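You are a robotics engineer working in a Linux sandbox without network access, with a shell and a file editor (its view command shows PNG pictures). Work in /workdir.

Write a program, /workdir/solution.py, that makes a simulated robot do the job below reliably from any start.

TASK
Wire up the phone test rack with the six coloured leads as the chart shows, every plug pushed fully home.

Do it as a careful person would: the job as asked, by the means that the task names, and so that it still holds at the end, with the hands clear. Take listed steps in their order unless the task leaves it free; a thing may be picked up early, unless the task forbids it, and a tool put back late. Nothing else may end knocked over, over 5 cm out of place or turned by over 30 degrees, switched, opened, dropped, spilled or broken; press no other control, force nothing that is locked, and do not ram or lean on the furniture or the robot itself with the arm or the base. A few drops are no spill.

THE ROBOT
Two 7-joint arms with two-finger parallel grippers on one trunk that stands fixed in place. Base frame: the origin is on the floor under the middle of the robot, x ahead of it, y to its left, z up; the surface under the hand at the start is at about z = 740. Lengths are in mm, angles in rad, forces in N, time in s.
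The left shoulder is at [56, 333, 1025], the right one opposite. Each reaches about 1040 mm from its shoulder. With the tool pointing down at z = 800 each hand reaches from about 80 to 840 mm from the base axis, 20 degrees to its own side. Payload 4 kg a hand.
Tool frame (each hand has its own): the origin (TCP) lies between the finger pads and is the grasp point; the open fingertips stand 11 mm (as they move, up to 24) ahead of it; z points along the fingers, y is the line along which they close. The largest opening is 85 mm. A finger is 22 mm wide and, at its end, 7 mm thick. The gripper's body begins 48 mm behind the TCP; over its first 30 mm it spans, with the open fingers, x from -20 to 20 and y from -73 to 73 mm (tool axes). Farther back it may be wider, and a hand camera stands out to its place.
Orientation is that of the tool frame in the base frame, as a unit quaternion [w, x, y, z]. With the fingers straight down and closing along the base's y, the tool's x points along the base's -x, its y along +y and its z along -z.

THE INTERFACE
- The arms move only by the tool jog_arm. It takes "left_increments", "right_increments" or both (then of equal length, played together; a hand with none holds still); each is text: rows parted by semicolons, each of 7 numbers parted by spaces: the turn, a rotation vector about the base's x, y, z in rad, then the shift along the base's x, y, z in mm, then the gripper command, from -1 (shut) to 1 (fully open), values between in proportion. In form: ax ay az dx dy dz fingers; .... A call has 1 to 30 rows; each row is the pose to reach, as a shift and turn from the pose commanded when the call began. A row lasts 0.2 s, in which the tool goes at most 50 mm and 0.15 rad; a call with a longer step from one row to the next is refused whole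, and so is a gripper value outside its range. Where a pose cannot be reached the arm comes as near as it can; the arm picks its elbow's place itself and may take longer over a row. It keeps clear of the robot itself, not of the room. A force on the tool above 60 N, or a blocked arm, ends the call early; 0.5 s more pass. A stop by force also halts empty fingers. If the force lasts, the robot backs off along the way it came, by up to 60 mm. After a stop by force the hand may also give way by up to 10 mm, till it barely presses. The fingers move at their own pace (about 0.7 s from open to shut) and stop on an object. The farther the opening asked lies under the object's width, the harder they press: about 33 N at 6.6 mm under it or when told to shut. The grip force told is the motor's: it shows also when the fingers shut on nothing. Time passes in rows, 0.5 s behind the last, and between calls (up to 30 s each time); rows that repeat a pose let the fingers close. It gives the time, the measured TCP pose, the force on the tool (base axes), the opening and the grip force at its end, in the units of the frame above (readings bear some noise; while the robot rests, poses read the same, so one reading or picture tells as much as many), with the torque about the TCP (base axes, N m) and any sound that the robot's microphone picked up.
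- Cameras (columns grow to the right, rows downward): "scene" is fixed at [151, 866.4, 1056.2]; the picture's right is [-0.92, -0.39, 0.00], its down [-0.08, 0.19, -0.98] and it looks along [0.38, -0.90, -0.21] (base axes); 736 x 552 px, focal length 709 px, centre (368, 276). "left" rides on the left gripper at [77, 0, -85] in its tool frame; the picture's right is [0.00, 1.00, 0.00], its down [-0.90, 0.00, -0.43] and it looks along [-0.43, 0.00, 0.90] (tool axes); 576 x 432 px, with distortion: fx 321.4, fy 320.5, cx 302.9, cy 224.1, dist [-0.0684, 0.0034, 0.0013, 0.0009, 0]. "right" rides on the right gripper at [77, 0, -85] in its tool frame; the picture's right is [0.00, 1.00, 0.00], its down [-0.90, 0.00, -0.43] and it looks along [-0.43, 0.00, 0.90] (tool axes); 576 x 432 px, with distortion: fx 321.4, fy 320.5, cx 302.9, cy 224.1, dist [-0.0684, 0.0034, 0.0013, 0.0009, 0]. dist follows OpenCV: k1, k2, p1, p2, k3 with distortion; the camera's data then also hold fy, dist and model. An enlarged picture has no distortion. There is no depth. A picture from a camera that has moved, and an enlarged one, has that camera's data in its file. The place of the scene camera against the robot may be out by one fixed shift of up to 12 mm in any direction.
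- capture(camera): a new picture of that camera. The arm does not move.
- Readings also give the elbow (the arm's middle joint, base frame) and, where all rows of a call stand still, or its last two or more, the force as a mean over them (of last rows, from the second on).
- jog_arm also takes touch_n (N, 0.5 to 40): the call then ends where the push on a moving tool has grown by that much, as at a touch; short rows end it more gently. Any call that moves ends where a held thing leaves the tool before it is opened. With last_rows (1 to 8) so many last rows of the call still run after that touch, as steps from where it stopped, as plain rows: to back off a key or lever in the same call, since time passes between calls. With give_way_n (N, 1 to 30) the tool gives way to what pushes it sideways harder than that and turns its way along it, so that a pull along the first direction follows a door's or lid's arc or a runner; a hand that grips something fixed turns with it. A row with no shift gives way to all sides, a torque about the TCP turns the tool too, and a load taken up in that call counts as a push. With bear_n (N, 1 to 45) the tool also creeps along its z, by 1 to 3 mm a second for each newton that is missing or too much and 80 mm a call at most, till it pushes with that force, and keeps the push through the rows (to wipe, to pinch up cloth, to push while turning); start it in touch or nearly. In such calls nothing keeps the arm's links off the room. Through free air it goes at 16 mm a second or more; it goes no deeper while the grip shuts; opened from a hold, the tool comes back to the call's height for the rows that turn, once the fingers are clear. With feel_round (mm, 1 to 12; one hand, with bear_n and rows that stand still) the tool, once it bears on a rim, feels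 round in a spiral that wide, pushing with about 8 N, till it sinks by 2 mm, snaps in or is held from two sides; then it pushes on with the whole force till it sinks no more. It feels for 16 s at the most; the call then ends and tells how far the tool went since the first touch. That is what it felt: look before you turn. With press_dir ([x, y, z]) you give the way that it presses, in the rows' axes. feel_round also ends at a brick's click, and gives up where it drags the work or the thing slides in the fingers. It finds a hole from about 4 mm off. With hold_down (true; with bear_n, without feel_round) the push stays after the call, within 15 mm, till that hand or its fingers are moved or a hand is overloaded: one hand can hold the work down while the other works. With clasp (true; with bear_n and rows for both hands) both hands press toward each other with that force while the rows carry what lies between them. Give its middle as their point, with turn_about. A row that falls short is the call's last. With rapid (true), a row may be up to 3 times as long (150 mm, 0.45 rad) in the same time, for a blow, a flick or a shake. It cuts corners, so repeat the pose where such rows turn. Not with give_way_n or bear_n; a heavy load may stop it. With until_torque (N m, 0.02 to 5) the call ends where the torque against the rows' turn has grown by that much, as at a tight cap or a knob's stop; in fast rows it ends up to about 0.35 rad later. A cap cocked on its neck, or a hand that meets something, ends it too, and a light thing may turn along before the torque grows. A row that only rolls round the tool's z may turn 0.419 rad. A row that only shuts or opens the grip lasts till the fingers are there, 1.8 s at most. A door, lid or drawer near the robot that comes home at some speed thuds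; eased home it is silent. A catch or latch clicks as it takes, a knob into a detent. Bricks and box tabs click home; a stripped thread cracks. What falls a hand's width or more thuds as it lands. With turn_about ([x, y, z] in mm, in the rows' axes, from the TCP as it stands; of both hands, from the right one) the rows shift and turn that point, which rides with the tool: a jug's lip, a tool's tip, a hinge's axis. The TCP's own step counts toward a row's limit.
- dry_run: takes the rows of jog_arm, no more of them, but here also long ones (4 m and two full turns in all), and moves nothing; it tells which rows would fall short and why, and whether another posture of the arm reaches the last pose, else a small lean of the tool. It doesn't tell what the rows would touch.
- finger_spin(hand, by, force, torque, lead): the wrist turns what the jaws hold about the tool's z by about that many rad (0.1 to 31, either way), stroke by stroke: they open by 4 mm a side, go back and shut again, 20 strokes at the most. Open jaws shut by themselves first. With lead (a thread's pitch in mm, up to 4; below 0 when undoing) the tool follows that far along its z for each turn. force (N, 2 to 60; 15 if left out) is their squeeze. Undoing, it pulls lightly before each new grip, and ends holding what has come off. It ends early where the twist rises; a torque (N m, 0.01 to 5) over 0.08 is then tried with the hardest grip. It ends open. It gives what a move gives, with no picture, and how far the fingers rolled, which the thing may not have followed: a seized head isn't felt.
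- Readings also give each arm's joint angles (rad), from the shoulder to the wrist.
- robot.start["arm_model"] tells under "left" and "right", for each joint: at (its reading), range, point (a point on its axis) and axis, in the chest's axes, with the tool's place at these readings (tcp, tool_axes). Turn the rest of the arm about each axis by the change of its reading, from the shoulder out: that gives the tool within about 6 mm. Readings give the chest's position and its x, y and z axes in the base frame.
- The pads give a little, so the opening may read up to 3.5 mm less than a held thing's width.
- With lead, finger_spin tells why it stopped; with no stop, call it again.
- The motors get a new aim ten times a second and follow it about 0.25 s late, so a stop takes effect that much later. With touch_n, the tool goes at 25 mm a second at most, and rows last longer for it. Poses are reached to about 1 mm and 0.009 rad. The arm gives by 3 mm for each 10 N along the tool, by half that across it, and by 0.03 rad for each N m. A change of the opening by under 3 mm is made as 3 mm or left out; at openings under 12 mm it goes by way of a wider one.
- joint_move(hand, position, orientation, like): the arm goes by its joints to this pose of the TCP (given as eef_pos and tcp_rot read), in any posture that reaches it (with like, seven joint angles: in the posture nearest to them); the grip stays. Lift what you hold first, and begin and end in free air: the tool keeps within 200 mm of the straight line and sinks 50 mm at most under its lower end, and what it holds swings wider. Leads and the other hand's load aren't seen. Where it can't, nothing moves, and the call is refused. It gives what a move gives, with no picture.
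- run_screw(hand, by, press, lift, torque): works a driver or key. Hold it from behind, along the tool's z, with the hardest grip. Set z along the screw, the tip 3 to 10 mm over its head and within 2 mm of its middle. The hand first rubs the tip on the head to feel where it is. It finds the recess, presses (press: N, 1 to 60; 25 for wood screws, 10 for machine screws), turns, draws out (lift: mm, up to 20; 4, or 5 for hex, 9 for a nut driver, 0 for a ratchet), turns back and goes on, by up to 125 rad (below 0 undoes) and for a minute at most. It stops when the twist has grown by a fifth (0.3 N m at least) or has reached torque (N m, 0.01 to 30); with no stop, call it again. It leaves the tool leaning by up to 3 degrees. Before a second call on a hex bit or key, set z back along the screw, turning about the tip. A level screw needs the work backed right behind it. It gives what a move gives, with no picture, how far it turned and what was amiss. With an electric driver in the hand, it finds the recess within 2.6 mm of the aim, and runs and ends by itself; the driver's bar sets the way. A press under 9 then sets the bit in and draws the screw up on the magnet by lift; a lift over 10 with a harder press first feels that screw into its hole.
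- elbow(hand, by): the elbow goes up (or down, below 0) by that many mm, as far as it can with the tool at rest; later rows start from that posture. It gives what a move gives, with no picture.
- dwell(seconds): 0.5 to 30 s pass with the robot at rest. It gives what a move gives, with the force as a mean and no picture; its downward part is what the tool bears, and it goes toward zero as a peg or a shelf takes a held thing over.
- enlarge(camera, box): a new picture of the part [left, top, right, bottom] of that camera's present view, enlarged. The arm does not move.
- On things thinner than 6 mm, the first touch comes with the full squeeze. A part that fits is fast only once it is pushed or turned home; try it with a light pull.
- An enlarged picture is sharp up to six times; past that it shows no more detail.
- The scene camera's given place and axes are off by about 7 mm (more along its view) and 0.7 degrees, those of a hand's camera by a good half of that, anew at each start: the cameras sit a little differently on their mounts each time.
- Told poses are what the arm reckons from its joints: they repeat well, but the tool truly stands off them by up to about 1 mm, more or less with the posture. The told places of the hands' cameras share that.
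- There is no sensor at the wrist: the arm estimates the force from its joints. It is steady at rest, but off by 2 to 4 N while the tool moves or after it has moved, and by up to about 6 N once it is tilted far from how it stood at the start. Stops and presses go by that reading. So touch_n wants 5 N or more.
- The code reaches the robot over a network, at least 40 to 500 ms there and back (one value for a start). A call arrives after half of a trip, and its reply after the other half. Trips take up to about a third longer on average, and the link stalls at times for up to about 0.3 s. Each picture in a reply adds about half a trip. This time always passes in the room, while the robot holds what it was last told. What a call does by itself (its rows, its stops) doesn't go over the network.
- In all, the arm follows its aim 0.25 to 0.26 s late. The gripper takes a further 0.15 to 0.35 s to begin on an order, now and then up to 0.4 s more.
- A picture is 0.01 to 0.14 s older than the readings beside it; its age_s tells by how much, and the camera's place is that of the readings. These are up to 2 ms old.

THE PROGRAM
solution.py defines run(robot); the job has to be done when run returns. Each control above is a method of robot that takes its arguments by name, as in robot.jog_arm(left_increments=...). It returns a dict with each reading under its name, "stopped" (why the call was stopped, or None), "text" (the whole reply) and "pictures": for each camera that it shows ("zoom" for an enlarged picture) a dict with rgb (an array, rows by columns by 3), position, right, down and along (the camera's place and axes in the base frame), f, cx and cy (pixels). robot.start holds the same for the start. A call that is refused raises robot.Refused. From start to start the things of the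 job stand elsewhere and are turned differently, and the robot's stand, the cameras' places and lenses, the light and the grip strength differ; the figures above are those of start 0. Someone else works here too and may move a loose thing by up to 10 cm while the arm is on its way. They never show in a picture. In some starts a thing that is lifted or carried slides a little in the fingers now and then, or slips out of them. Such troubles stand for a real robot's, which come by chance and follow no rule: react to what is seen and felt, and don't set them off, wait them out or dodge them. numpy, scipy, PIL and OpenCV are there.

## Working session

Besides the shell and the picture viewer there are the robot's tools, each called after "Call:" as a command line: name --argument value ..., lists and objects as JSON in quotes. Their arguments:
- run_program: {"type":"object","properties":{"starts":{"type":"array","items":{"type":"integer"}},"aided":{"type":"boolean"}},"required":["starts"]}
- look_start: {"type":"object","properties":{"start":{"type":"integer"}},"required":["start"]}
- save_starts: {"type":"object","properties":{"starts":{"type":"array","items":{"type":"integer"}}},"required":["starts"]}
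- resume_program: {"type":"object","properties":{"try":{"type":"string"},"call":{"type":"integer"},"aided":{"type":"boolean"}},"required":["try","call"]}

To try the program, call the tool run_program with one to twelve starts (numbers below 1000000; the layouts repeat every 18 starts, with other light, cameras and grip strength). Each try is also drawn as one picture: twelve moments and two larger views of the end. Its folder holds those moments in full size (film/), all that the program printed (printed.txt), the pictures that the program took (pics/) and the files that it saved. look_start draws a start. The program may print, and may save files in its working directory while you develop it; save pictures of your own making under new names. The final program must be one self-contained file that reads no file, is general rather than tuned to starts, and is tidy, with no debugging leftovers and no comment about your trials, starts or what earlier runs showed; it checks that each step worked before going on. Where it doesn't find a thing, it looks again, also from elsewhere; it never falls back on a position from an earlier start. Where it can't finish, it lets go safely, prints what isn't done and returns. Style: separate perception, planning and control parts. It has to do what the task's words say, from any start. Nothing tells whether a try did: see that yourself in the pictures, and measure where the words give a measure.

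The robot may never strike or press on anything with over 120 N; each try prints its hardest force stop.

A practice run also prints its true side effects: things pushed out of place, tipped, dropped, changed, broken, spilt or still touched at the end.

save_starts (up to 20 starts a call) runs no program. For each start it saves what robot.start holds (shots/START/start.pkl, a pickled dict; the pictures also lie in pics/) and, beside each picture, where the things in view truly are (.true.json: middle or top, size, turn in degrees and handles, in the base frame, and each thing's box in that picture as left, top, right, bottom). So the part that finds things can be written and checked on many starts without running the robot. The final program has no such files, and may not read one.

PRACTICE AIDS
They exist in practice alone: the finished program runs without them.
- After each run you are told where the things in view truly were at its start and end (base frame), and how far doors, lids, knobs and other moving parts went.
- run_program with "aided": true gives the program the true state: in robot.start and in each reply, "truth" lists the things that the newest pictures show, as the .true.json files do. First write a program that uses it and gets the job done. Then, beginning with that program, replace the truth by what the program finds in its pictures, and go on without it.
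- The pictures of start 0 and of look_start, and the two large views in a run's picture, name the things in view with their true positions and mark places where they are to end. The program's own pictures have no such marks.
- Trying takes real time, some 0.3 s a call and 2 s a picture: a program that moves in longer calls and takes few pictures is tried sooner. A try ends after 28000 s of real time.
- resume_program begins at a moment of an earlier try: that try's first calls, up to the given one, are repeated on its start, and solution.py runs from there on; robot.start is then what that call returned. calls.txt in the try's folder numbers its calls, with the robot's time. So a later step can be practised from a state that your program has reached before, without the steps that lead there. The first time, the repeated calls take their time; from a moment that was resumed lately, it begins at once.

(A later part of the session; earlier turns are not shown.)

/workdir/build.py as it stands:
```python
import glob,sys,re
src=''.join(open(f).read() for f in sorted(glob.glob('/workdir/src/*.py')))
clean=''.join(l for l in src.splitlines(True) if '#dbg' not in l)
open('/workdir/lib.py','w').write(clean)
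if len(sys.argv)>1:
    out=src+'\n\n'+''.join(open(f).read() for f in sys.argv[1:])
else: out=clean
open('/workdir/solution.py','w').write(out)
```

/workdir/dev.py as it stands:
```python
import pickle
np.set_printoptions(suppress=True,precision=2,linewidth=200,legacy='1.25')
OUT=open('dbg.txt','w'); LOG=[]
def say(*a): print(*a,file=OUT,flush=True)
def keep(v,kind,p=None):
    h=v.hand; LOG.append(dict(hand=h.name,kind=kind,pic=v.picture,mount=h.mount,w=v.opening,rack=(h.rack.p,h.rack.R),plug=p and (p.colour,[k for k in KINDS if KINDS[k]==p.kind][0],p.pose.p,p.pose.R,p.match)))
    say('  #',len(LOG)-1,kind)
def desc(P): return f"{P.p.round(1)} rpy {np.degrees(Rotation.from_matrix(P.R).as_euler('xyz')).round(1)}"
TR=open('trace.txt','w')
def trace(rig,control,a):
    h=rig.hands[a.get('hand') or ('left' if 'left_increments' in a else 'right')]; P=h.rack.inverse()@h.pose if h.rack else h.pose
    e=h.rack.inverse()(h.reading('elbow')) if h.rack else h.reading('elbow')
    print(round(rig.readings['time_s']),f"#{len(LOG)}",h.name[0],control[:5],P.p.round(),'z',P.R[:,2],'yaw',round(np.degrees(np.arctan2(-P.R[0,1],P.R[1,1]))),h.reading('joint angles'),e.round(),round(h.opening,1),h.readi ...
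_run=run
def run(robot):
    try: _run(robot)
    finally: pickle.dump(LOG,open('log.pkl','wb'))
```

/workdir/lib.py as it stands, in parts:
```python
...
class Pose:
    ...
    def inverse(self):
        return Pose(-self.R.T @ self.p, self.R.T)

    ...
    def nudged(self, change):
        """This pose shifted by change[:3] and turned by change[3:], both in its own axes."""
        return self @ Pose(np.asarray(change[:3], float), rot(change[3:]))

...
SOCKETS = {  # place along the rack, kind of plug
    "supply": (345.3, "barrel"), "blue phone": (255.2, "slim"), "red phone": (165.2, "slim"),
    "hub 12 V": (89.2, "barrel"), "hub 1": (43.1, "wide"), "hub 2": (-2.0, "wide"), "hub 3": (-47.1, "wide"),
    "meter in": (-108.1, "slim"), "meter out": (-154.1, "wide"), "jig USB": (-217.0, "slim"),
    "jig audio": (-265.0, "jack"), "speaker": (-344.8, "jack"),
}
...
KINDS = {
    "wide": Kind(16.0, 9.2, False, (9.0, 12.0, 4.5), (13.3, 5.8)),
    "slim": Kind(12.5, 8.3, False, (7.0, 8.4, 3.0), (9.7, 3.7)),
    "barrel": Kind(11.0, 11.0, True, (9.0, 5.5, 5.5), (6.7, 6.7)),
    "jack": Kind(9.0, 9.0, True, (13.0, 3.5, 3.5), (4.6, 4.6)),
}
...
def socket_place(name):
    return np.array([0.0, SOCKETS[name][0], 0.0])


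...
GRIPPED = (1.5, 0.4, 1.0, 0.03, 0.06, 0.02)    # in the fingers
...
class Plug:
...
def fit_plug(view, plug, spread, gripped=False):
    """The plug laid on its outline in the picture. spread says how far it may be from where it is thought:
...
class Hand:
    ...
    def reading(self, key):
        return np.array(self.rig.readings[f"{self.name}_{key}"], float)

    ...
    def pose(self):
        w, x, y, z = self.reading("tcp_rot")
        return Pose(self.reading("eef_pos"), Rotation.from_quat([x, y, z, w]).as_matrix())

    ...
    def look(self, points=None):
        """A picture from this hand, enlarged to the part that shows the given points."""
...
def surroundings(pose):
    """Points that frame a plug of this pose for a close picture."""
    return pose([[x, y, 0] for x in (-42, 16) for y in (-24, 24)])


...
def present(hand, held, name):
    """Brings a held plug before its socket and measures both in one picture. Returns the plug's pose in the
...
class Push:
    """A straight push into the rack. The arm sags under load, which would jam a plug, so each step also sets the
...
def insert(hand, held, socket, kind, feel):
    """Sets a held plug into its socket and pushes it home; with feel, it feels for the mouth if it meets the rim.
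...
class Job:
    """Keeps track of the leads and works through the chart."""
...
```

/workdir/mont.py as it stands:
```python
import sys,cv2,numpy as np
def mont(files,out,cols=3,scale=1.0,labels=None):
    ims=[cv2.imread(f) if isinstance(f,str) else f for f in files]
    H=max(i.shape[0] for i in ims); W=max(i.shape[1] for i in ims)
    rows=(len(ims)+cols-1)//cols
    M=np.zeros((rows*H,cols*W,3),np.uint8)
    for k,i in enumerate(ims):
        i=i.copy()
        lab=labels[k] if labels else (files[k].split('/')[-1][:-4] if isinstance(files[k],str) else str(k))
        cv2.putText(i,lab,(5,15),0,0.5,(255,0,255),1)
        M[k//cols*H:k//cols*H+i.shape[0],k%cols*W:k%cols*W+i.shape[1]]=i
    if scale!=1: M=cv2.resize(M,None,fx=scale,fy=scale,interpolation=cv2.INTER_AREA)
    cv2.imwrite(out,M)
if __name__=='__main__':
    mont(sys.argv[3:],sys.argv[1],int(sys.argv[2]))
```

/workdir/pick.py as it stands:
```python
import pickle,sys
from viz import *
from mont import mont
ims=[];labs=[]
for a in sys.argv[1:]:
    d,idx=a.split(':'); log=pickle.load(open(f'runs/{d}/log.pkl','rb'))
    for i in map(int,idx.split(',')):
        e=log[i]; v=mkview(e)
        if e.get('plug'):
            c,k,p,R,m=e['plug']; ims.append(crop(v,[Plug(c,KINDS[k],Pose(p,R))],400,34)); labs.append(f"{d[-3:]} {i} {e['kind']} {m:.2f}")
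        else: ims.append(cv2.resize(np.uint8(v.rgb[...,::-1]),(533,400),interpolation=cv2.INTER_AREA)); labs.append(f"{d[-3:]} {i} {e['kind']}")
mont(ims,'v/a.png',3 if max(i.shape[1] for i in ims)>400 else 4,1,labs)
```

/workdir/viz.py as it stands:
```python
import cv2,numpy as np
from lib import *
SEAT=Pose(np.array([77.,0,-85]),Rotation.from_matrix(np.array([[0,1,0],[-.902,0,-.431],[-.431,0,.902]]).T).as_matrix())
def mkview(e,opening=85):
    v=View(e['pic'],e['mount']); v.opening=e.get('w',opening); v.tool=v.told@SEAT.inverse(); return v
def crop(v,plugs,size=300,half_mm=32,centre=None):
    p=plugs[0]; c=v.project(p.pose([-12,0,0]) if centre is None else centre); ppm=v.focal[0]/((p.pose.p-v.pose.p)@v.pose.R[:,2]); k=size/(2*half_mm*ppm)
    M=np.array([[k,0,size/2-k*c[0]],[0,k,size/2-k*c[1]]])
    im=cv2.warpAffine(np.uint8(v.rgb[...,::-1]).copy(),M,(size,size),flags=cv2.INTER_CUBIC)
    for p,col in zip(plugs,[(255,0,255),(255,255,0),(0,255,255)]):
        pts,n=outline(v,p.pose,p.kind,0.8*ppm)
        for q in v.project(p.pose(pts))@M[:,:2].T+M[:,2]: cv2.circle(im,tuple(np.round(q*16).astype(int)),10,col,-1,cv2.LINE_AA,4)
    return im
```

Call:
run_program --starts '[4035,5044,8071]'

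```text
start 4035: the program ran to its end; ended at 576 s after 381 calls; force stops 0; side effects: none; picture: runs/027_start4035/film.png
truly, at the start (base frame, mm): black lead middle [319.0, 201.0, 742.0]; black barrel plug middle [426.0, 222.0, 745.0], turned -93.0 degrees; black barrel plug middle [424.0, 170.0, 745.0], turned -93.0 degrees; blue lead middle [260.0, 85.0, 743.0]; blue slim plug middle [358.0, 134.0, 744.0], turned -71.0 degrees; blue wide plug middle [365.0, 86.0, 745.0], turned -76.0 degrees; red lead middle [314.0, 34.0, 742.0]; red slim plug middle [422.0, 42.0, 744.0], turned -95.0 degrees; red wide plug middle [413.0, -8.0, 744.0], turned -100.0 degrees; white lead middle [334.0, -135.0, 742.0]; white wide plug middle [438.0, -105.0, 744.0], turned -88.0 degrees; white slim plug middle [439.0, -157.0, 744.0], turned -88.0 degrees; yellow lead middle [255.0, -215.0, 742.0]; yellow wide plug middle [356.0, -175.0, 744.0], turned -82.0 degrees; yellow slim plug middle [362.0, -227.0, 744.0], turned -82.0 degrees; green lead middle [258.0, -353.0, 742.0]
truly, at the end (base frame, mm): black lead middle [381.0, 154.0, 767.0]; black barrel plug middle [462.0, 282.0, 785.0], turned -89.0 degrees; black barrel plug middle [462.0, 26.0, 785.0], turned -91.0 degrees; blue lead middle [373.0, 86.0, 765.0]; blue slim plug middle [461.0, 192.0, 785.0], turned -90.0 degrees; blue wide plug middle [462.0, -20.0, 785.0], turned -90.0 degrees; red lead middle [366.0, 19.0, 763.0]; red slim plug middle [461.0, 102.0, 785.0], turned -90.0 degrees; red wide plug middle [462.0, -65.0, 785.0], turned -90.0 degrees; white lead middle [359.0, -139.0, 765.0]; white wide plug middle [462.0, -110.0, 785.0], turned -90.0 degrees; white slim plug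 middle [461.0, -171.0, 785.0], turned -90.0 degrees; yellow lead middle [359.0, -250.0, 764.0]; yellow wide plug middle [462.0, -217.0, 785.0], turned -90.0 degrees; yellow slim plug middle [461.0, -280.0, 785.0], turned -90.0 degrees; green lead middle [359.0, -366.0, 764.0]
All twelve plugs are home.

start 5044: the program ran to its end; ended at 552 s after 367 calls; force stops 0; side effects: none; picture: runs/027_start5044/film.png
truly, at the start (base frame, mm): black lead middle [418.0, 217.0, 742.0]; black barrel plug middle [522.0, 249.0, 745.0], turned -86.0 degrees; black barrel plug middle [526.0, 197.0, 745.0], turned -86.0 degrees; blue lead middle [372.0, 154.0, 742.0]; blue slim plug middle [480.0, 161.0, 744.0], turned -101.0 degrees; blue wide plug middle [471.0, 109.0, 744.0], turned -101.0 degrees; red lead middle [401.0, -73.0, 742.0]; red slim plug middle [488.0, -15.0, 744.0], turned -65.0 degrees; red wide plug middle [510.0, -55.0, 744.0], turned -69.0 degrees; white lead middle [438.0, -168.0, 742.0]; white wide plug middle [538.0, -129.0, 744.0], turned -80.0 degrees; white slim plug middle [547.0, -179.0, 744.0], turned -84.0 degrees; yellow lead middle [439.0, -289.0, 742.0]; yellow wide plug middle [541.0, -251.0, 744.0], turned -83.0 degrees; yellow slim plug middle [546.0, -303.0, 744.0], turned -83.0 degrees; green lead middle [375.0, -429.0, 742.0]
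truly, at the end (base frame, mm): black lead middle [483.0, 143.0, 769.0]; black barrel plug middle [562.0, 282.0, 785.0], turned -89.0 degrees; black barrel plug middle [562.0, 26.0, 785.0], turned -90.0 degrees; blue lead middle [478.0, 99.0, 766.0]; blue slim plug middle [561.0, 192.0, 785.0], turned -90.0 degrees; blue wide plug middle [562.0, -20.0, 785.0], turned -90.0 degrees; red lead middle [467.0, 10.0, 763.0]; red slim plug middle [561.0, 102.0, 785.0], turned -90.0 degrees; red wide plug middle [562.0, -65.0, 785.0], turned -90.0 degrees; white lead middle [459.0, -139.0, 764.0]; white wide plug middle [562.0, -110.0, 785.0], turned -90.0 degrees; white slim plug middle [561.0, -171.0, 785.0], turned -90.0 degrees; yellow lead middle [459.0, -247.0, 763.0]; yellow wide plug middle [562.0, -217.0, 784.0], turned -90.0 degrees; yellow slim plug middle [561.0, -280.0, 785.0], turned -90.0 degrees; green lead middle [459.0, -369.0, 764.0]
All twelve plugs are home.

start 8071: the program ran to its end; ended at 606 s after 360 calls; force stops 0; side effects: none; picture: runs/027_start8071/film.png
truly, at the start (base frame, mm): black lead middle [377.0, 314.0, 742.0]; black barrel plug middle [466.0, 378.0, 745.0], turned -68.0 degrees; black barrel plug middle [485.0, 330.0, 745.0], turned -68.0 degrees; blue lead middle [402.0, 224.0, 742.0]; blue slim plug middle [506.0, 200.0, 744.0], turned -117.0 degrees; blue wide plug middle [484.0, 153.0, 744.0], turned -117.0 degrees; red lead middle [365.0, 93.0, 742.0]; red slim plug middle [473.0, 94.0, 744.0], turned -103.0 degrees; red wide plug middle [462.0, 43.0, 744.0], turned -103.0 degrees; white lead middle [432.0, -8.0, 742.0]; white wide plug middle [529.0, 41.0, 744.0], turned -77.0 degrees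; white slim plug middle [540.0, -10.0, 744.0], turned -77.0 degrees; yellow lead middle [336.0, -127.0, 742.0]; yellow wide plug middle [435.0, -81.0, 744.0], turned -79.0 degrees; yellow slim plug middle [444.0, -133.0, 744.0], turned -79.0 degrees; green lead middle [350.0, -325.0, 742.0]
truly, at the end (base frame, mm): black lead middle [482.0, 253.0, 769.0]; black barrel plug middle [562.0, 382.0, 785.0], turned -90.0 degrees; black barrel plug middle [562.0, 126.0, 785.0], turned -90.0 degrees; blue lead middle [473.0, 186.0, 763.0]; blue slim plug middle [561.0, 292.0, 785.0], turned -90.0 degrees; blue wide plug middle [562.0, 80.0, 785.0], turned -90.0 degrees; red lead middle [465.0, 118.0, 763.0]; red slim plug middle [561.0, 202.0, 785.0], turned -90.0 degrees; red wide plug middle [562.0, 35.0, 785.0], turned -90.0 degrees; white lead middle [459.0, -42.0, 764.0]; white wide plug middle [562.0, -10.0, 785.0], turned -90.0 degrees; white slim plug middle [561.0, -71.0, 785.0], turned -90.0 degrees; yellow lead middle [459.0, -150.0, 764.0]; yellow wide plug middle [562.0, -117.0, 785.0], turned -90.0 degrees; yellow slim plug middle [561.0, -180.0, 785.0], turned -90.0 degrees; green lead middle [459.0, -269.0, 764.0]
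All twelve plugs are home.
```

```bash
cd /workdir && python brief.py 027_start4035 027_start5044 027_start8071 | cut -c1-150; python - <<'EOF'
import glob,cv2
from mont import mont
d='runs/026_start5044/pics/'
print([f.split('/')[-1][:3] for f in sorted(glob.glob(d+'*zoom*.png'))][44:66])
mont([d+f'{i}_zoom.png' for i in (327,331,343,368,371,383)] if 0 else [f for f in sorted(glob.glob(d+'*zoom*.png'))][46:49]+[f for f in sorted(glob.glob(d+'*zoom*.png'))][51:54],'v/a.png',3,0.9)
EOF
sed -n 295,375p runs/026_start5044/calls.txt | awk '{printf "%s:%s:%s ",$1,$2,substr($4,1,3)}'
```

```text
== 027_start4035
 left calibrated 11 0.26 s0 s1 right calibrated 11 0.55 s2 s3 s4
green speaker 1.0 [ -95.5 -294.9 -40.5] [ 0.1 -0.3 9.6] 82.0 r | lean0.0 INDIRECT n5:1.0 t8.7/0.21 ASIDE [ -80. -303.5 -40.5] rpy [0. 0. 0.] s6
green jig audio 1.0 [-104.5 -243.6 -40.6] [ 0.1 -0.2 9.8] 103.1 r | lean0.15 n7:1.0 t8.7/0.24 h0.83 e7.3 SNAP@25(0.5) s9
yellow jig USB 1.0 [ -98.2 -161.8 -40.8] [-0. -0.1 7.4] 140.7 r | lean0.22 n10:1.0 t12.5/-0.28 h0.94 e1.9 SNAP@21(0.1) s12
white hub 3 0.93 [-23.3 -42.1 -40.6] [-0. -0.1 2.4] 177.4 r | n13:1.0 t16.0/-0.55 h0.68 e3.4 SNAP@21(0.3) s15
green speaker 0.99 [ -69.3 -316.2 -40.6] [ 0. -0.1 -10.5] 214.2 r | lean0.22 n16:1.0 t8.7/-0.31 h0.83 e8.3 SNAP@25(-0.1) s18
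red hub 2 1.0 [-48.4 52.8 -40.5] [ 0. -0.1 -10.4] 252.9 r | n19:1.0 t16.0/0.45 h0.97 e3.2 SNAP@25(1.0) s21
blue hub 1 0.97 [-97.5 151.9 -40.5] [-0.1 -0.1 16.7] 293.7 l | n22:1.0 t16.0/0.32 h0.97 e3.0 SNAP@21(0.1) s24
black supply 1.0 [-35.5 283.7 -39.6] [ 0.1 -0.3 -2.8] 331.2 l | n25:0.97 t10.6/0.22 h0.78 e2.6 SNAP@25(0.6) s27 s28
yellow meter out 1.0 [-102.6 -105.5 -40.4] [ 0.1 -0.1 35.6] 373.8 r | lean0.22 off[0, -12] n29:1.0 t16.0/0.11 h0.95 e3.6 SNAP@21(0.4) s31
white meter in 1.0 [-21.2 -94.1 -41. ] [ 0.2 -0.1 1.2] 413.1 r | n32:1.0 t12.5/0.36 h0.71 e2.9 SNAP@17(0.4) s34
red red phone 1.0 [-36.6 105.8 -40.9] [-0.1 -0. 13. ] 448.7 l | n35:1.0 t12.5/-0.67 h0.91 e1.0 SNAP@25(-0.5) s37
black hub 12 V 1.0 [-37.4 229. -39.6] [ 0. -0.1 -16.9] 486.0 l | n38:0.98 t10.6/-0.08 h0.36 e4.0 SNAP@17(0.5) s40
blue blue phone 0.9 [-103.4 204.5 -40.9] [ 0. 0. 49.4] 521.5 l | off[16, 4] n41:0.87 t12.5/0.63 h0.94 e3.9 SNAP@12(0.8) . . . [46 hub 12 V 0.93 1.3] .
== 027_start5044
 left calibrated 10 0.14 s0 s1 right calibrated 11 0.77 s2 s3 s4
green speaker 0.99 [ -82.6 -332.9 -40.5] [-0. -0.2 29. ] 82.6 r | n5:1.0 t8.7/-0.13 h0.8 e8.0 SNAP@21(0.9) s7
white hub 3 0.97 [-23.5 -64.4 -40.5] [-0. -0.4 9.5] 122.2 r | n8:1.0 t16.0/0.29 h0.66 e0.0 SNAP@25(0.2) s10 s11
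white meter in 1.0 [ -13.8 -115.4 -41. ] [-0.1 -0. 4. ] 161.0 r | n12:1.0 t12.3/-0.21 h0.66 e1.1 SNAP@25(-0.0) s14
yellow meter out 1.0 [ -20.7 -187. -40.3] [ 0. -0.4 6.7] 198.3 r | n15:0.99 t16.0/-0.31 h0.98 e3.8 SNAP@25(-0.3) s17
yellow jig USB 1.0 [ -14.3 -239.7 -40.9] [-0. -0.1 -2. ] 235.9 r | n18:1.0 t12.3/-0.01 h0.94 e2.1 SNAP@17(0.3) s20
green jig audio 1.0 [-105. -276.5 -40.6] [-0. -0.2 38.8] 270.0 r | n21:1.0 t8.7/0.17 h0.77 e8.3 SNAP@17(0.3) s23
red hub 2 1.0 [-53.1 11.7 -40.4] [-0.1 -0.1 20.9] 309.0 r | n24:1.0 t16.0/-0.31 h0.95 e-0.9 SNAP@25(-0.7) s26
black hub 12 V 1.0 [-36.6 261.1 -39.6] [-0.1 -0.1 3.8] 348.3 l | n27:0.99 t10.8/0. h0.32 e4.9 SNAP@17(0.9) s29 s30
black supply 0.99 [-41.6 314.9 -39.6] [ 0. 0. 44.9] 386.9 l | n31:0.97 t10.8/0.4 h0.76 e4.9 SNAP@17(1.4) s33
blue blue phone 1.0 [-81.3 221.3 -40.9] [ 0. -0.1 -11.1] 423.0 l | n34:1.0 t12.3/0.21 h0.93 e2.8 SNAP@21(0.7) s36
red red phone 1.0 [-74.2 53.9 -40.8] [-0.2 -0.1 24. ] 458.8 l | n37:0.99 t12.3/0.21 h0.97 e2.7 SNAP@17(0.9) s39
blue hub 1 1.0 [-90.3 166.3 -40.4] [ -0.1 -0.2 -27.2] 494.3 l | off[12, 12] n40:0.78 t16.0/0.01 h0.97 e2.5 SNAP@21(0.3) . . . . . . . . . . . .
== 027_start8071
 left calibrated 11 0.13 s0 s1 right calibrated 11 0.23 s2 s3 s4
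green speaker 1.0 [-113.3 -313.3 -40.6] [-0. -0.3 36.2] 86.5 r | n5:1.0 t9.0/-0.3 h0.77 e7.6 SNAP@25(0.8) s7
green jig audio 0.99 [-144.8 -258.8 -40.6] [-0.1 -0.1 61.1] 130.7 r | n8:1.0 t9.0/0.2 h0.79 e8.9 SNAP@17(0.5) s10
yellow jig USB 1.0 [-116.9 -167.1 -40.8] [-0. -0.2 11. ] 173.8 r | n11:1.0 t12.5/0.32 h0.94 e2.3 SNAP@17(0.5) s13
yellow meter out 1.0 [-125.3 -105.4 -40.4] [ 0.1 0. 54.4] 212.0 r | n14:0.99 t16.0/0.41 h0.93 e2.8 SNAP@21(0.5) s16
white meter in 0.95 [-21.3 -43.7 -40.9] [-0.5 0.1 13.2] 254.3 r | n17:1.0 t12.5/-0.18 h0.73 e3.1 SNAP@25(0.0) s19
white hub 3 0.86 [-33. 8.1 -40.5] [ 0.1 -0.1 14.2] 298.7 l | n20:1.0 t16.0/0.36 h0.68 e2.6 SNAP@21(0.3) s22
red hub 2 1.0 [-99.9 4.2 -40.4] [ -0. -0.1 -13.4] 339.1 l | n23:1.0 t16.0/0.66 h0.97 e2.6 SNAP@25(0.1) s25
blue blue phone 1.0 [-55.7 157.7 -40.9] [ 0. -0.1 -27. ] 380.9 l | n26:1.0 t12.5/0.06 h0.94 e2.0 SNAP@25(0.1) s28
red red phone 1.0 [-83.8 60.7 -40.8] [ 0.1 -0.1 11.5] 423.0 l | n29:1.0 t12.5/0.26 h0.93 e1.9 SNAP@21(0.5) s31
blue hub 1 1.0 [-79.3 110.1 -40.4] [ -0. -0. -37.] 462.3 l | n32:0.97 t16.0/0.56 h0.97 e3.3 SNAP@25(-0.1) s34
black hub 12 V 1.0 [-78. 298.3 -39.6] [ 0. -0.2 21.9] 504.8 l | n35:0.98 t10.9/-0.05 h0.34 e4.4 SNAP@17(0.3) s37
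black supply 1.0 [-102.4 344.2 -39.6] [ 0.2 -0.1 67.6] 544.4 l | n38:0.96 t10.9/0.15 h0.77 e5.0 SNAP@17(1.0) . . . . . . . . . . . .
['304', '315', '327', '330', '342', '346', '356', '368', '371', '383', '402', '405', '407', '423', '425', '428', '438', '450', '452', '455', '457', '459']
295:454.4:jog 296:455.9:jog 297:456.3:jog 298:457.7:jog 299:458.7:jog 300:461.1:jog 301:461.2:enl 302:463.8:jog 303:465.0:jog 304:465.1:enl 305:466.8:jog 306:469.7:jog 307:470.7:jog 308:471.9:jog 309:473.5:jog 310:475.4:jog 311:477.7:jog 312:480.1:jog 313:481.1:jog 314:481.2:enl 315:482.6:jog 316:483.6:jog 317:485.6:jog 318:487.1:jog 319:488.5:jog 320:489.9:jog 321:491.5:jog 322:492.9:jog 323:493.9:jog 324:495.9:jog 325:496.1:enl 326:498.9:jog 327:500.1:jog 328:500.2:enl 329:502.0:jog 330:505.5:jog 331:506.5:jog 332:507.7:jog 333:509.5:jog 334:511.5:jog 335:513.1:jog 336:515.5:jog 337:517.7:jog 338:518.7:jog 339:518.8:enl 340:520.1:jog 341:521.2:jog 342:523.1:jog 343:524.5:jog 344:525.9:jog 345:527.3:jog 346:528.7:jog 347:530.1:jog 348:531.6:jog 349:533.0:jog 350:534.4:jog 351:535.8:jog 352:537.4:jog 353:538.8:jog 354:540.0:jog 355:542.8:jog 356:546.0:jog 357:546.1:enl 358:549.2:jog 359:551.1:jog 360:551.2:enl 361:552.8:jog 362:552.9:enl 363:555.6:jog 364:556.9:jog 365:558.7:jog 366:561.7:jog 367:562.7:jog 368:563.7:jog 369:564.8:jog 370:566.6:jog 371:571.1:jog 372:571.9:jog 373:572.9:jog 374:574.7:jog 375:576.3:jog 
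```

View /workdir/v/a.png

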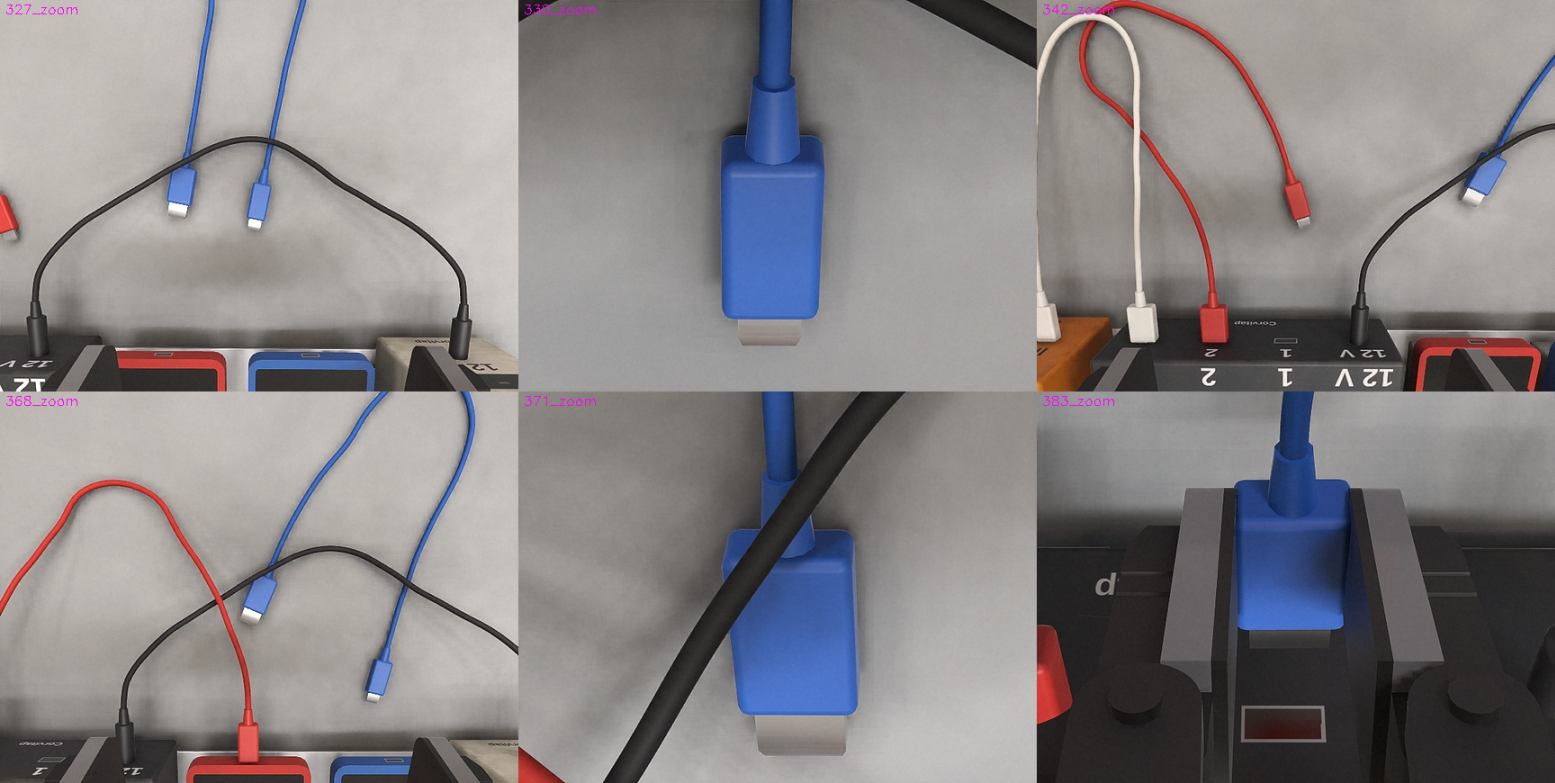

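```bash
cd /workdir && python - <<'EOF'
import pickle
for s in (4035,5044,8071):
    log=pickle.load(open(f'runs/027_start{s}/log.pkl','rb')); out={}
    for e in log: out[e['hand']]=(e['mount'].tolist(),e['rack'][0].tolist(),e['rack'][1].tolist())
    open(f'cal{s}.py','w').write(f'CAL={out!r}\n')
EOF
cat > shim.py <<'EOF'
# practice only: take up a job in the middle of an earlier try
def resumed(robot,plugged,hand):
    pics={n:robot.capture(camera=n)['pictures'][n] for n in ('left','right')}
    r=dict(robot.dwell(seconds=0.5)); r['pictures']=pics
    class Proxy:
        start=r
        def __getattr__(self,k): return getattr(robot,k)
    job=Job(Proxy()); job.plugged=set(plugged)
    for n,h in job.rig.hands.items():
        h.mount=np.array(CAL[n][0]); h.rack=Pose(np.array(CAL[n][1]),np.array(CAL[n][2])); h.asked_opening=h.opening if h.opening>22 else 0.0
    job.hand=job.rig.hands[hand]
    return job
def but(*names): return [n for n in SOCKETS if n not in names]
EOF
cat > ex3.py <<'EOF'
def _run(robot):
    job=resumed(robot,but('hub 1','blue phone'),'left'); hand=job.hand; kind=KINDS['wide']; name='hub 1'
    socket=hand.rack@Pose(socket_place(name),np.eye(3))
    held=hand.pose.inverse()@hand.rack@Pose(socket_place(name)+[-36,0,0],np.eye(3))
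    def peek(tag):
        th=hand.pose@held; v=hand.look(np.vstack([surroundings(th),hand.rack(socket_place(name)+[0,0,10])])); s=fit_plug(v,Plug('blue',kind,th),GRIPPED,gripped=True); keep(v,tag,s); say(tag,round(s.match,2),desc(th.inverse()@s.pose),desc(socket.inverse()@s.pose))
    peek('first')
    pr=present(hand,held,name); held=pr[0]
    _b=Push.bear
    def bear(self,f,row,**o): _b(self,f,row,**o); peek(f'p{f}')
    Push.bear=bear
    say(insert(hand,*pr,kind,False))
EOF
python build.py dev.py cal5044.py shim.py ex3.py
```

```text
(no output)
```

Call:
resume_program --try "026_start5044" --call 339

```text
start 5044: the program ran to its end; ended at 538 s after 21 calls; force stops 0; side effects: rack blue lead b is still touched; picture: runs/028_start5044/film.png
truly, at the start (base frame, mm): black lead middle [418.0, 217.0, 742.0]; black barrel plug middle [522.0, 249.0, 745.0], turned -86.0 degrees; black barrel plug middle [526.0, 197.0, 745.0], turned -86.0 degrees; blue lead middle [372.0, 154.0, 742.0]; blue slim plug middle [480.0, 161.0, 744.0], turned -101.0 degrees; blue wide plug middle [471.0, 109.0, 744.0], turned -101.0 degrees; red lead middle [401.0, -73.0, 742.0]; red slim plug middle [488.0, -15.0, 744.0], turned -65.0 degrees; red wide plug middle [510.0, -55.0, 744.0], turned -69.0 degrees; white lead middle [438.0, -168.0, 742.0]; white wide plug middle [538.0, -129.0, 744.0], turned -80.0 degrees; white slim plug middle [547.0, -179.0, 744.0], turned -84.0 degrees; yellow lead middle [439.0, -289.0, 742.0]; yellow wide plug middle [541.0, -251.0, 744.0], turned -83.0 degrees; yellow slim plug middle [546.0, -303.0, 744.0], turned -83.0 degrees; green lead middle [375.0, -429.0, 742.0]
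truly, at the end (base frame, mm): black lead middle [484.0, 143.0, 768.0]; black barrel plug middle [562.0, 282.0, 785.0], turned -89.0 degrees; black barrel plug middle [562.0, 26.0, 785.0], turned -90.0 degrees; blue lead middle [480.0, 96.0, 755.0]; blue slim plug middle [565.0, 209.0, 744.0], turned -63.0 degrees; blue wide plug middle [562.0, -20.0, 785.0], turned -90.0 degrees; red lead middle [469.0, 8.0, 764.0]; red slim plug middle [561.0, 102.0, 785.0], turned -90.0 degrees; red wide plug middle [562.0, -65.0, 785.0], turned -90.0 degrees; white lead middle [459.0, -139.0, 764.0]; white wide plug middle [562.0, -110.0, 785.0], turned -90.0 degrees; white slim plug middle [561.0, -171.0, 785.0], turned -90.0 degrees; yellow lead middle [459.0, -247.0, 764.0]; yellow wide plug middle [562.0, -217.0, 785.0], turned -90.0 degrees; yellow slim plug middle [561.0, -280.0, 785.0], turned -90.0 degrees; green lead middle [459.0, -370.0, 764.0]
```

```bash
cd /workdir && cat runs/028_start5044/dbg.txt | grep -v "^  #"; python pick.py 028_start5044:0,2,3; python - <<'EOF'
import json
from viz import *
exec(open('cal5044.py').read())
d='runs/026_start5044/pics/383_zoom'
pic=json.load(open(d+'.json')); pic['rgb']=cv2.imread(d+'.png')[...,::-1]
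v=mkview(dict(pic=pic,mount=np.array(CAL['left'][0]),w=16)); rack=Pose(np.array(CAL['left'][1]),np.array(CAL['left'][2]))
print(rack.inverse()(v.tool.p))
EOF
```

```text
first 0.97 [1.4 0.3 0.9] rpy [-0.8 -0.2 -0.1] [-34.6   0.3   0.9] rpy [-0.8 -0.2 -0.1]
 held 0.95 [1.  0.3 1.5] rpy [-0.5 -2.8 -0.3] 16.0 socket [0.   0.09 0.17]
  before [-12.2   0.5   0.7] rpy [0.3 0.1 0.1]
  touch [-6.2 -0.5  0.3] rpy [ 0.2  0.4 -0. ] 2.8
  push 12 False -5.3 [-5.31 -0.41  0.34] [-0.12  0.16 -0.29] [-13.7   1.6   3.6]
p12 0.95 [-0.3  0.1 -0. ] rpy [-0.1 -0.5  0.4] [-5.6 -0.3  0.5] rpy [-0.2 -0.4  0.1]
  push 17 False -5.3 [-5.25 -0.31  0.43] [-0.11  0.28 -0.4 ] [-16.8   0.9   4.1]
p17 0.95 [-0.1  0.   0. ] rpy [-0.  -0.5  0.4] [-5.4 -0.3  0.6] rpy [-0.2 -0.2  0. ]
  ! snap None
  push 21 True -1.7 [-1.71 -0.39  0.44] [0.02 0.16 0.43] [-15.8   1.9   4.7]
p21 0.95 [ 0.2 -0.   0.1] rpy [-0.  -0.4  0.3] [-1.5 -0.2  0.7] rpy [ 0.  -0.2  0.7]
  push 25 True -0.4 [-0.41 -0.48  0.32] [ 0.43  0.41 -0.1 ] [-25.7   4.7   8.9]
p25 0.95 [-0.1  0.2  0.1] rpy [-0.1 -0.4  0.1] [-0.5 -0.2  0.5] rpy [0.4 0.  0. ]
  push 3 True -0.3 [-0.31 -0.38  0.32] [ 0.01  0.41 -0.38] [-3.  -1.9 -0.3]
p3 0.93 [-0.1  0.  -0. ] rpy [-0.1 -0.4  0.4] [-0.4 -0.4  0.4] rpy [-0. -0.  0.]
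True
[-56.39806325  44.24843699  22.8871615 ]
```

```bash
cd /workdir && cat > ex3.py <<'EOF'
def _run(robot):
    print(robot.start['text'])
    job=resumed(robot,but('hub 1','blue phone'),'left'); hand=job.hand; kind=KINDS['wide']; name='hub 1'
    socket=hand.rack@Pose(socket_place(name),np.eye(3))
    say('tool',desc(socket.inverse()@hand.pose),hand.opening,hand.reading('ft_force'))
    for g in (-12,-9,-6,-3):
        th=socket.nudged([g,0,0,0,0,0]); v=hand.look(np.vstack([surroundings(th),hand.rack(socket_place(name)+[0,0,10])])); s=fit_plug(v,Plug('blue',kind,th),(3,1,2,.05,.15,.05),gripped=True); keep(v,'p',s); say(g,round(s.match,2),desc(socket.inverse()@s.pose))
EOF
python build.py dev.py cal5044.py shim.py ex3.py
```

```text
(no output)
```

Call:
resume_program --try "026_start5044" --call 343

```text
start 5044: the program ran to its end; ended at 527 s after 7 calls; force stops 0; side effects: rack blue lead b is still touched; picture: runs/029_start5044/film.png
truly, at the start (base frame, mm): black lead middle [418.0, 217.0, 742.0]; black barrel plug middle [522.0, 249.0, 745.0], turned -86.0 degrees; black barrel plug middle [526.0, 197.0, 745.0], turned -86.0 degrees; blue lead middle [372.0, 154.0, 742.0]; blue slim plug middle [480.0, 161.0, 744.0], turned -101.0 degrees; blue wide plug middle [471.0, 109.0, 744.0], turned -101.0 degrees; red lead middle [401.0, -73.0, 742.0]; red slim plug middle [488.0, -15.0, 744.0], turned -65.0 degrees; red wide plug middle [510.0, -55.0, 744.0], turned -69.0 degrees; white lead middle [438.0, -168.0, 742.0]; white wide plug middle [538.0, -129.0, 744.0], turned -80.0 degrees; white slim plug middle [547.0, -179.0, 744.0], turned -84.0 degrees; yellow lead middle [439.0, -289.0, 742.0]; yellow wide plug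 middle [541.0, -251.0, 744.0], turned -83.0 degrees; yellow slim plug middle [546.0, -303.0, 744.0], turned -83.0 degrees; green lead middle [375.0, -429.0, 742.0]
truly, at the end (base frame, mm): black lead middle [484.0, 142.0, 769.0]; black barrel plug middle [562.0, 282.0, 785.0], turned -89.0 degrees; black barrel plug middle [562.0, 26.0, 785.0], turned -90.0 degrees; blue lead middle [477.0, 97.0, 755.0]; blue slim plug middle [565.0, 209.0, 744.0], turned -63.0 degrees; blue wide plug middle [556.0, -20.0, 785.0], turned -90.0 degrees; red lead middle [469.0, 8.0, 764.0]; red slim plug middle [561.0, 102.0, 785.0], turned -90.0 degrees; red wide plug middle [562.0, -65.0, 785.0], turned -90.0 degrees; white lead middle [459.0, -139.0, 764.0]; white wide plug middle [562.0, -110.0, 785.0], turned -90.0 degrees; white slim plug middle [561.0, -171.0, 785.0], turned -90.0 degrees; yellow lead middle [459.0, -247.0, 764.0]; yellow wide plug middle [562.0, -217.0, 785.0], turned -90.0 degrees; yellow slim plug middle [561.0, -280.0, 785.0], turned -90.0 degrees; green lead middle [459.0, -370.0, 764.0]
time_s: 524.5
left_eef_pos: [547.7, -19.9, 807.2]
left_tcp_rot: [0.148, 0.004, 0.989, 0.009]
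left_ft_force: [-11.1, 3.5, 1.9]
left_mean force: [-10.87, 3.3, 2.25]
left_moment: [-0.08, -0.11, 0.08]
left_grip_width: 16.0
left_finger_force: 35.8
left_joint angles: [0.45, 0.869, -0.489, 1.506, -2.279, -0.803, -1.347]
left_elbow: [350.0, 196.9, 1299.0]
right_eef_pos: [574.0, -383.5, 954.4]
right_tcp_rot: [-0.002, -0.003, 1.0, 0.001]
right_ft_force: [0.3, -0.6, -2.1]
right_mean force: [0.19, -0.57, -2.07]
right_moment: [0.14, 0.01, 0.02]
right_grip_width: 24.3
right_finger_force: 0.1
right_joint angles: [-0.513, 0.684, -0.745, 1.363, -2.681, -1.274, -0.248]
right_elbow: [285.0, -465.0, 1354.0]
left joints allow a turn about the tool's z of: [4.538, -2.269]
chest position: [-0.3, 0.2, 1024.8]
chest axes: [[1.0, 0.0, 0.0003], [0.0, 1.0, -0.0001], [-0.0003, 0.0001, 1.0]]
```

Call:
resume_program --try "026_start5044" --call 350

```text
start 5044: the program ran to its end; ended at 537 s after 7 calls; force stops 0; side effects: rack blue lead b is still touched; picture: runs/030_start5044/film.png
truly, at the start (base frame, mm): black lead middle [418.0, 217.0, 742.0]; black barrel plug middle [522.0, 249.0, 745.0], turned -86.0 degrees; black barrel plug middle [526.0, 197.0, 745.0], turned -86.0 degrees; blue lead middle [372.0, 154.0, 742.0]; blue slim plug middle [480.0, 161.0, 744.0], turned -101.0 degrees; blue wide plug middle [471.0, 109.0, 744.0], turned -101.0 degrees; red lead middle [401.0, -73.0, 742.0]; red slim plug middle [488.0, -15.0, 744.0], turned -65.0 degrees; red wide plug middle [510.0, -55.0, 744.0], turned -69.0 degrees; white lead middle [438.0, -168.0, 742.0]; white wide plug middle [538.0, -129.0, 744.0], turned -80.0 degrees; white slim plug middle [547.0, -179.0, 744.0], turned -84.0 degrees; yellow lead middle [439.0, -289.0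, 742.0]; yellow wide plug middle [541.0, -251.0, 744.0], turned -83.0 degrees; yellow slim plug middle [546.0, -303.0, 744.0], turned -83.0 degrees; green lead middle [375.0, -429.0, 742.0]
truly, at the end (base frame, mm): black lead middle [485.0, 142.0, 769.0]; black barrel plug middle [562.0, 282.0, 785.0], turned -89.0 degrees; black barrel plug middle [562.0, 26.0, 785.0], turned -90.0 degrees; blue lead middle [479.0, 95.0, 755.0]; blue slim plug middle [565.0, 209.0, 744.0], turned -62.0 degrees; blue wide plug middle [562.0, -20.0, 785.0], turned -90.0 degrees; red lead middle [469.0, 7.0, 764.0]; red slim plug middle [561.0, 102.0, 785.0], turned -90.0 degrees; red wide plug middle [562.0, -65.0, 785.0], turned -90.0 degrees; white lead middle [459.0, -139.0, 764.0]; white wide plug middle [562.0, -110.0, 785.0], turned -90.0 degrees; white slim plug middle [561.0, -171.0, 785.0], turned -90.0 degrees; yellow lead middle [459.0, -247.0, 764.0]; yellow wide plug middle [562.0, -217.0, 785.0], turned -90.0 degrees; yellow slim plug middle [561.0, -280.0, 785.0], turned -90.0 degrees; green lead middle [459.0, -370.0, 764.0]
time_s: 534.4
left_eef_pos: [554.2, -19.9, 807.1]
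left_tcp_rot: [0.145, -0.001, 0.989, 0.006]
left_ft_force: [-42.5, 4.9, 9.5]
left_mean force: [-42.36, 4.93, 9.0]
left_moment: [0.06, 0.54, -0.02]
left_grip_width: 16.0
left_finger_force: 35.8
left_joint angles: [0.44, 0.88, -0.494, 1.48, -2.293, -0.812, -1.325]
left_elbow: [354.0, 197.9, 1295.0]
right_eef_pos: [573.4, -383.4, 954.9]
right_tcp_rot: [-0.001, -0.003, 1.0, 0.001]
right_ft_force: [0.4, -0.4, -2.0]
right_mean force: [0.32, -0.5, -2.13]
right_moment: [0.11, 0.02, 0.02]
right_grip_width: 24.3
right_finger_force: 0.1
right_joint angles: [-0.513, 0.684, -0.745, 1.363, -2.681, -1.274, -0.248]
right_elbow: [285.0, -465.0, 1354.0]
left joints allow a turn about the tool's z of: [4.538, -2.269]
chest position: [-0.9, 0.1, 1024.6]
chest axes: [[1.0, 0.0, 0.0011], [0.0, 1.0, -0.0001], [-0.0011, 0.0001, 1.0]]
```

```bash
cd /workdir && cat runs/030_start5044/dbg.txt | grep -v "^  #"; cat > ex3.py <<'EOF'
def _run(robot):
    r=robot.start
    print({k:r.get(k) for k in ('heard','stopped','left_eef_pos','left_ft_force','left_grip_width')})
    job=resumed(robot,but('hub 1','blue phone'),'left'); hand=job.hand
    keep(hand.look(hand.rack([[-20,0,0],[-20,86,0]])),'x')
EOF
python build.py dev.py cal5044.py shim.py ex3.py
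```

```text
tool [-19.7  -0.4  22.7] rpy [179.3  16.7 179.9] 16.0 [-42.3   5.1   9.5]
-12 0.28 [-11.2  -0.3  -0.3] rpy [ 0.3  3.7 -2.8]
-9 0.87 [-2.6  0.1  2.2] rpy [0.2 2.8 0.6]
-6 0.9 [-1.5 -0.1  1.5] rpy [-0.   1.9  0.1]
-3 0.91 [-0.5 -0.1  0.9] rpy [-0.1  1.   0.1]
```

Call:
resume_program --try "026_start5044" --call 352

```text
start 5044: the program ran to its end; ended at 539 s after 4 calls; force stops 0; side effects: none; picture: runs/031_start5044/film.png
truly, at the start (base frame, mm): black lead middle [418.0, 217.0, 742.0]; black barrel plug middle [522.0, 249.0, 745.0], turned -86.0 degrees; black barrel plug middle [526.0, 197.0, 745.0], turned -86.0 degrees; blue lead middle [372.0, 154.0, 742.0]; blue slim plug middle [480.0, 161.0, 744.0], turned -101.0 degrees; blue wide plug middle [471.0, 109.0, 744.0], turned -101.0 degrees; red lead middle [401.0, -73.0, 742.0]; red slim plug middle [488.0, -15.0, 744.0], turned -65.0 degrees; red wide plug middle [510.0, -55.0, 744.0], turned -69.0 degrees; white lead middle [438.0, -168.0, 742.0]; white wide plug middle [538.0, -129.0, 744.0], turned -80.0 degrees; white slim plug middle [547.0, -179.0, 744.0], turned -84.0 degrees; yellow lead middle [439.0, -289.0, 742.0]; yellow wide plug middle [541.0, -251.0, 744.0], turned -83.0 degrees; yellow slim plug middle [546.0, -303.0, 744.0], turned -83.0 degrees; green lead middle [375.0, -429.0, 742.0]
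truly, at the end (base frame, mm): black lead middle [485.0, 142.0, 768.0]; black barrel plug middle [562.0, 282.0, 785.0], turned -89.0 degrees; black barrel plug middle [562.0, 26.0, 785.0], turned -90.0 degrees; blue lead middle [479.0, 95.0, 754.0]; blue slim plug middle [565.0, 209.0, 744.0], turned -62.0 degrees; blue wide plug middle [562.0, -20.0, 785.0], turned -90.0 degrees; red lead middle [469.0, 7.0, 764.0]; red slim plug middle [561.0, 102.0, 785.0], turned -90.0 degrees; red wide plug middle [562.0, -65.0, 785.0], turned -90.0 degrees; white lead middle [459.0, -139.0, 764.0]; white wide plug middle [562.0, -110.0, 785.0], turned -90.0 degrees; white slim plug middle [561.0, -171.0, 785.0], turned -90.0 degrees; yellow lead middle [459.0, -247.0, 764.0]; yellow wide plug middle [562.0, -217.0, 785.0], turned -90.0 degrees; yellow slim plug middle [561.0, -280.0, 785.0], turned -90.0 degrees; green lead middle [459.0, -370.0, 764.0]
{'heard': None, 'stopped': None, 'left_eef_pos': [556.3, -18.8, 806.6], 'left_ft_force': [-0.3, 1.3, -1.0], 'left_grip_width': 27.9}
```

Call:
resume_program --try "026_start5044" --call 346

```text
start 5044: the program ran to its end; ended at 530 s after 4 calls; force stops 0; side effects: rack blue lead b is still touched; picture: runs/032_start5044/film.png
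truly, at the start (base frame, mm): black lead middle [418.0, 217.0, 742.0]; black barrel plug middle [522.0, 249.0, 745.0], turned -86.0 degrees; black barrel plug middle [526.0, 197.0, 745.0], turned -86.0 degrees; blue lead middle [372.0, 154.0, 742.0]; blue slim plug middle [480.0, 161.0, 744.0], turned -101.0 degrees; blue wide plug middle [471.0, 109.0, 744.0], turned -101.0 degrees; red lead middle [401.0, -73.0, 742.0]; red slim plug middle [488.0, -15.0, 744.0], turned -65.0 degrees; red wide plug middle [510.0, -55.0, 744.0], turned -69.0 degrees; white lead middle [438.0, -168.0, 742.0]; white wide plug middle [538.0, -129.0, 744.0], turned -80.0 degrees; white slim plug middle [547.0, -179.0, 744.0], turned -84.0 degrees; yellow lead middle [439.0, -289.0, 742.0]; yellow wide plug middle [541.0, -251.0, 744.0], turned -83.0 degrees; yellow slim plug middle [546.0, -303.0, 744.0], turned -83.0 degrees; green lead middle [375.0, -429.0, 742.0]
truly, at the end (base frame, mm): black lead middle [485.0, 142.0, 769.0]; black barrel plug middle [562.0, 282.0, 785.0], turned -89.0 degrees; black barrel plug middle [562.0, 26.0, 785.0], turned -90.0 degrees; blue lead middle [479.0, 95.0, 755.0]; blue slim plug middle [565.0, 209.0, 744.0], turned -62.0 degrees; blue wide plug middle [562.0, -20.0, 785.0], turned -90.0 degrees; red lead middle [469.0, 7.0, 764.0]; red slim plug middle [561.0, 102.0, 785.0], turned -90.0 degrees; red wide plug middle [562.0, -65.0, 785.0], turned -90.0 degrees; white lead middle [459.0, -139.0, 764.0]; white wide plug middle [562.0, -110.0, 785.0], turned -90.0 degrees; white slim plug middle [561.0, -171.0, 785.0], turned -90.0 degrees; yellow lead middle [459.0, -247.0, 764.0]; yellow wide plug middle [562.0, -217.0, 785.0], turned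 -90.0 degrees; yellow slim plug middle [561.0, -280.0, 785.0], turned -90.0 degrees; green lead middle [459.0, -370.0, 764.0]
{'heard': None, 'stopped': None, 'left_eef_pos': [553.2, -19.9, 807.1], 'left_ft_force': [-24.8, 2.2, 3.8], 'left_grip_width': 16.0}
```

Call:
resume_program --try "026_start5044" --call 354

```text
start 5044: the program ran to its end; ended at 542 s after 4 calls; force stops 0; side effects: none; picture: runs/033_start5044/film.png
truly, at the start (base frame, mm): black lead middle [418.0, 217.0, 742.0]; black barrel plug middle [522.0, 249.0, 745.0], turned -86.0 degrees; black barrel plug middle [526.0, 197.0, 745.0], turned -86.0 degrees; blue lead middle [372.0, 154.0, 742.0]; blue slim plug middle [480.0, 161.0, 744.0], turned -101.0 degrees; blue wide plug middle [471.0, 109.0, 744.0], turned -101.0 degrees; red lead middle [401.0, -73.0, 742.0]; red slim plug middle [488.0, -15.0, 744.0], turned -65.0 degrees; red wide plug middle [510.0, -55.0, 744.0], turned -69.0 degrees; white lead middle [438.0, -168.0, 742.0]; white wide plug middle [538.0, -129.0, 744.0], turned -80.0 degrees; white slim plug middle [547.0, -179.0, 744.0], turned -84.0 degrees; yellow lead middle [439.0, -289.0, 742.0]; yellow wide plug middle [541.0, -251.0, 744.0], turned -83.0 degrees; yellow slim plug middle [546.0, -303.0, 744.0], turned -83.0 degrees; green lead middle [375.0, -429.0, 742.0]
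truly, at the end (base frame, mm): black lead middle [485.0, 142.0, 768.0]; black barrel plug middle [562.0, 282.0, 785.0], turned -89.0 degrees; black barrel plug middle [562.0, 26.0, 785.0], turned -90.0 degrees; blue lead middle [479.0, 95.0, 754.0]; blue slim plug middle [565.0, 209.0, 744.0], turned -62.0 degrees; blue wide plug middle [562.0, -20.0, 785.0], turned -90.0 degrees; red lead middle [469.0, 7.0, 764.0]; red slim plug middle [561.0, 102.0, 785.0], turned -90.0 degrees; red wide plug middle [562.0, -65.0, 785.0], turned -90.0 degrees; white lead middle [459.0, -139.0, 764.0]; white wide plug middle [562.0, -110.0, 785.0], turned -90.0 degrees; white slim plug middle [561.0, -171.0, 785.0], turned -90.0 degrees; yellow lead middle [459.0, -247.0, 764.0]; yellow wide plug middle [562.0, -217.0, 785.0], turned -90.0 degrees; yellow slim plug middle [561.0, -280.0, 785.0], turned -90.0 degrees; green lead middle [459.0, -370.0, 764.0]
{'heard': None, 'stopped': None, 'left_eef_pos': [554.6, -18.8, 847.0], 'left_ft_force': [1.1, -0.5, -1.5], 'left_grip_width': 27.9}
```

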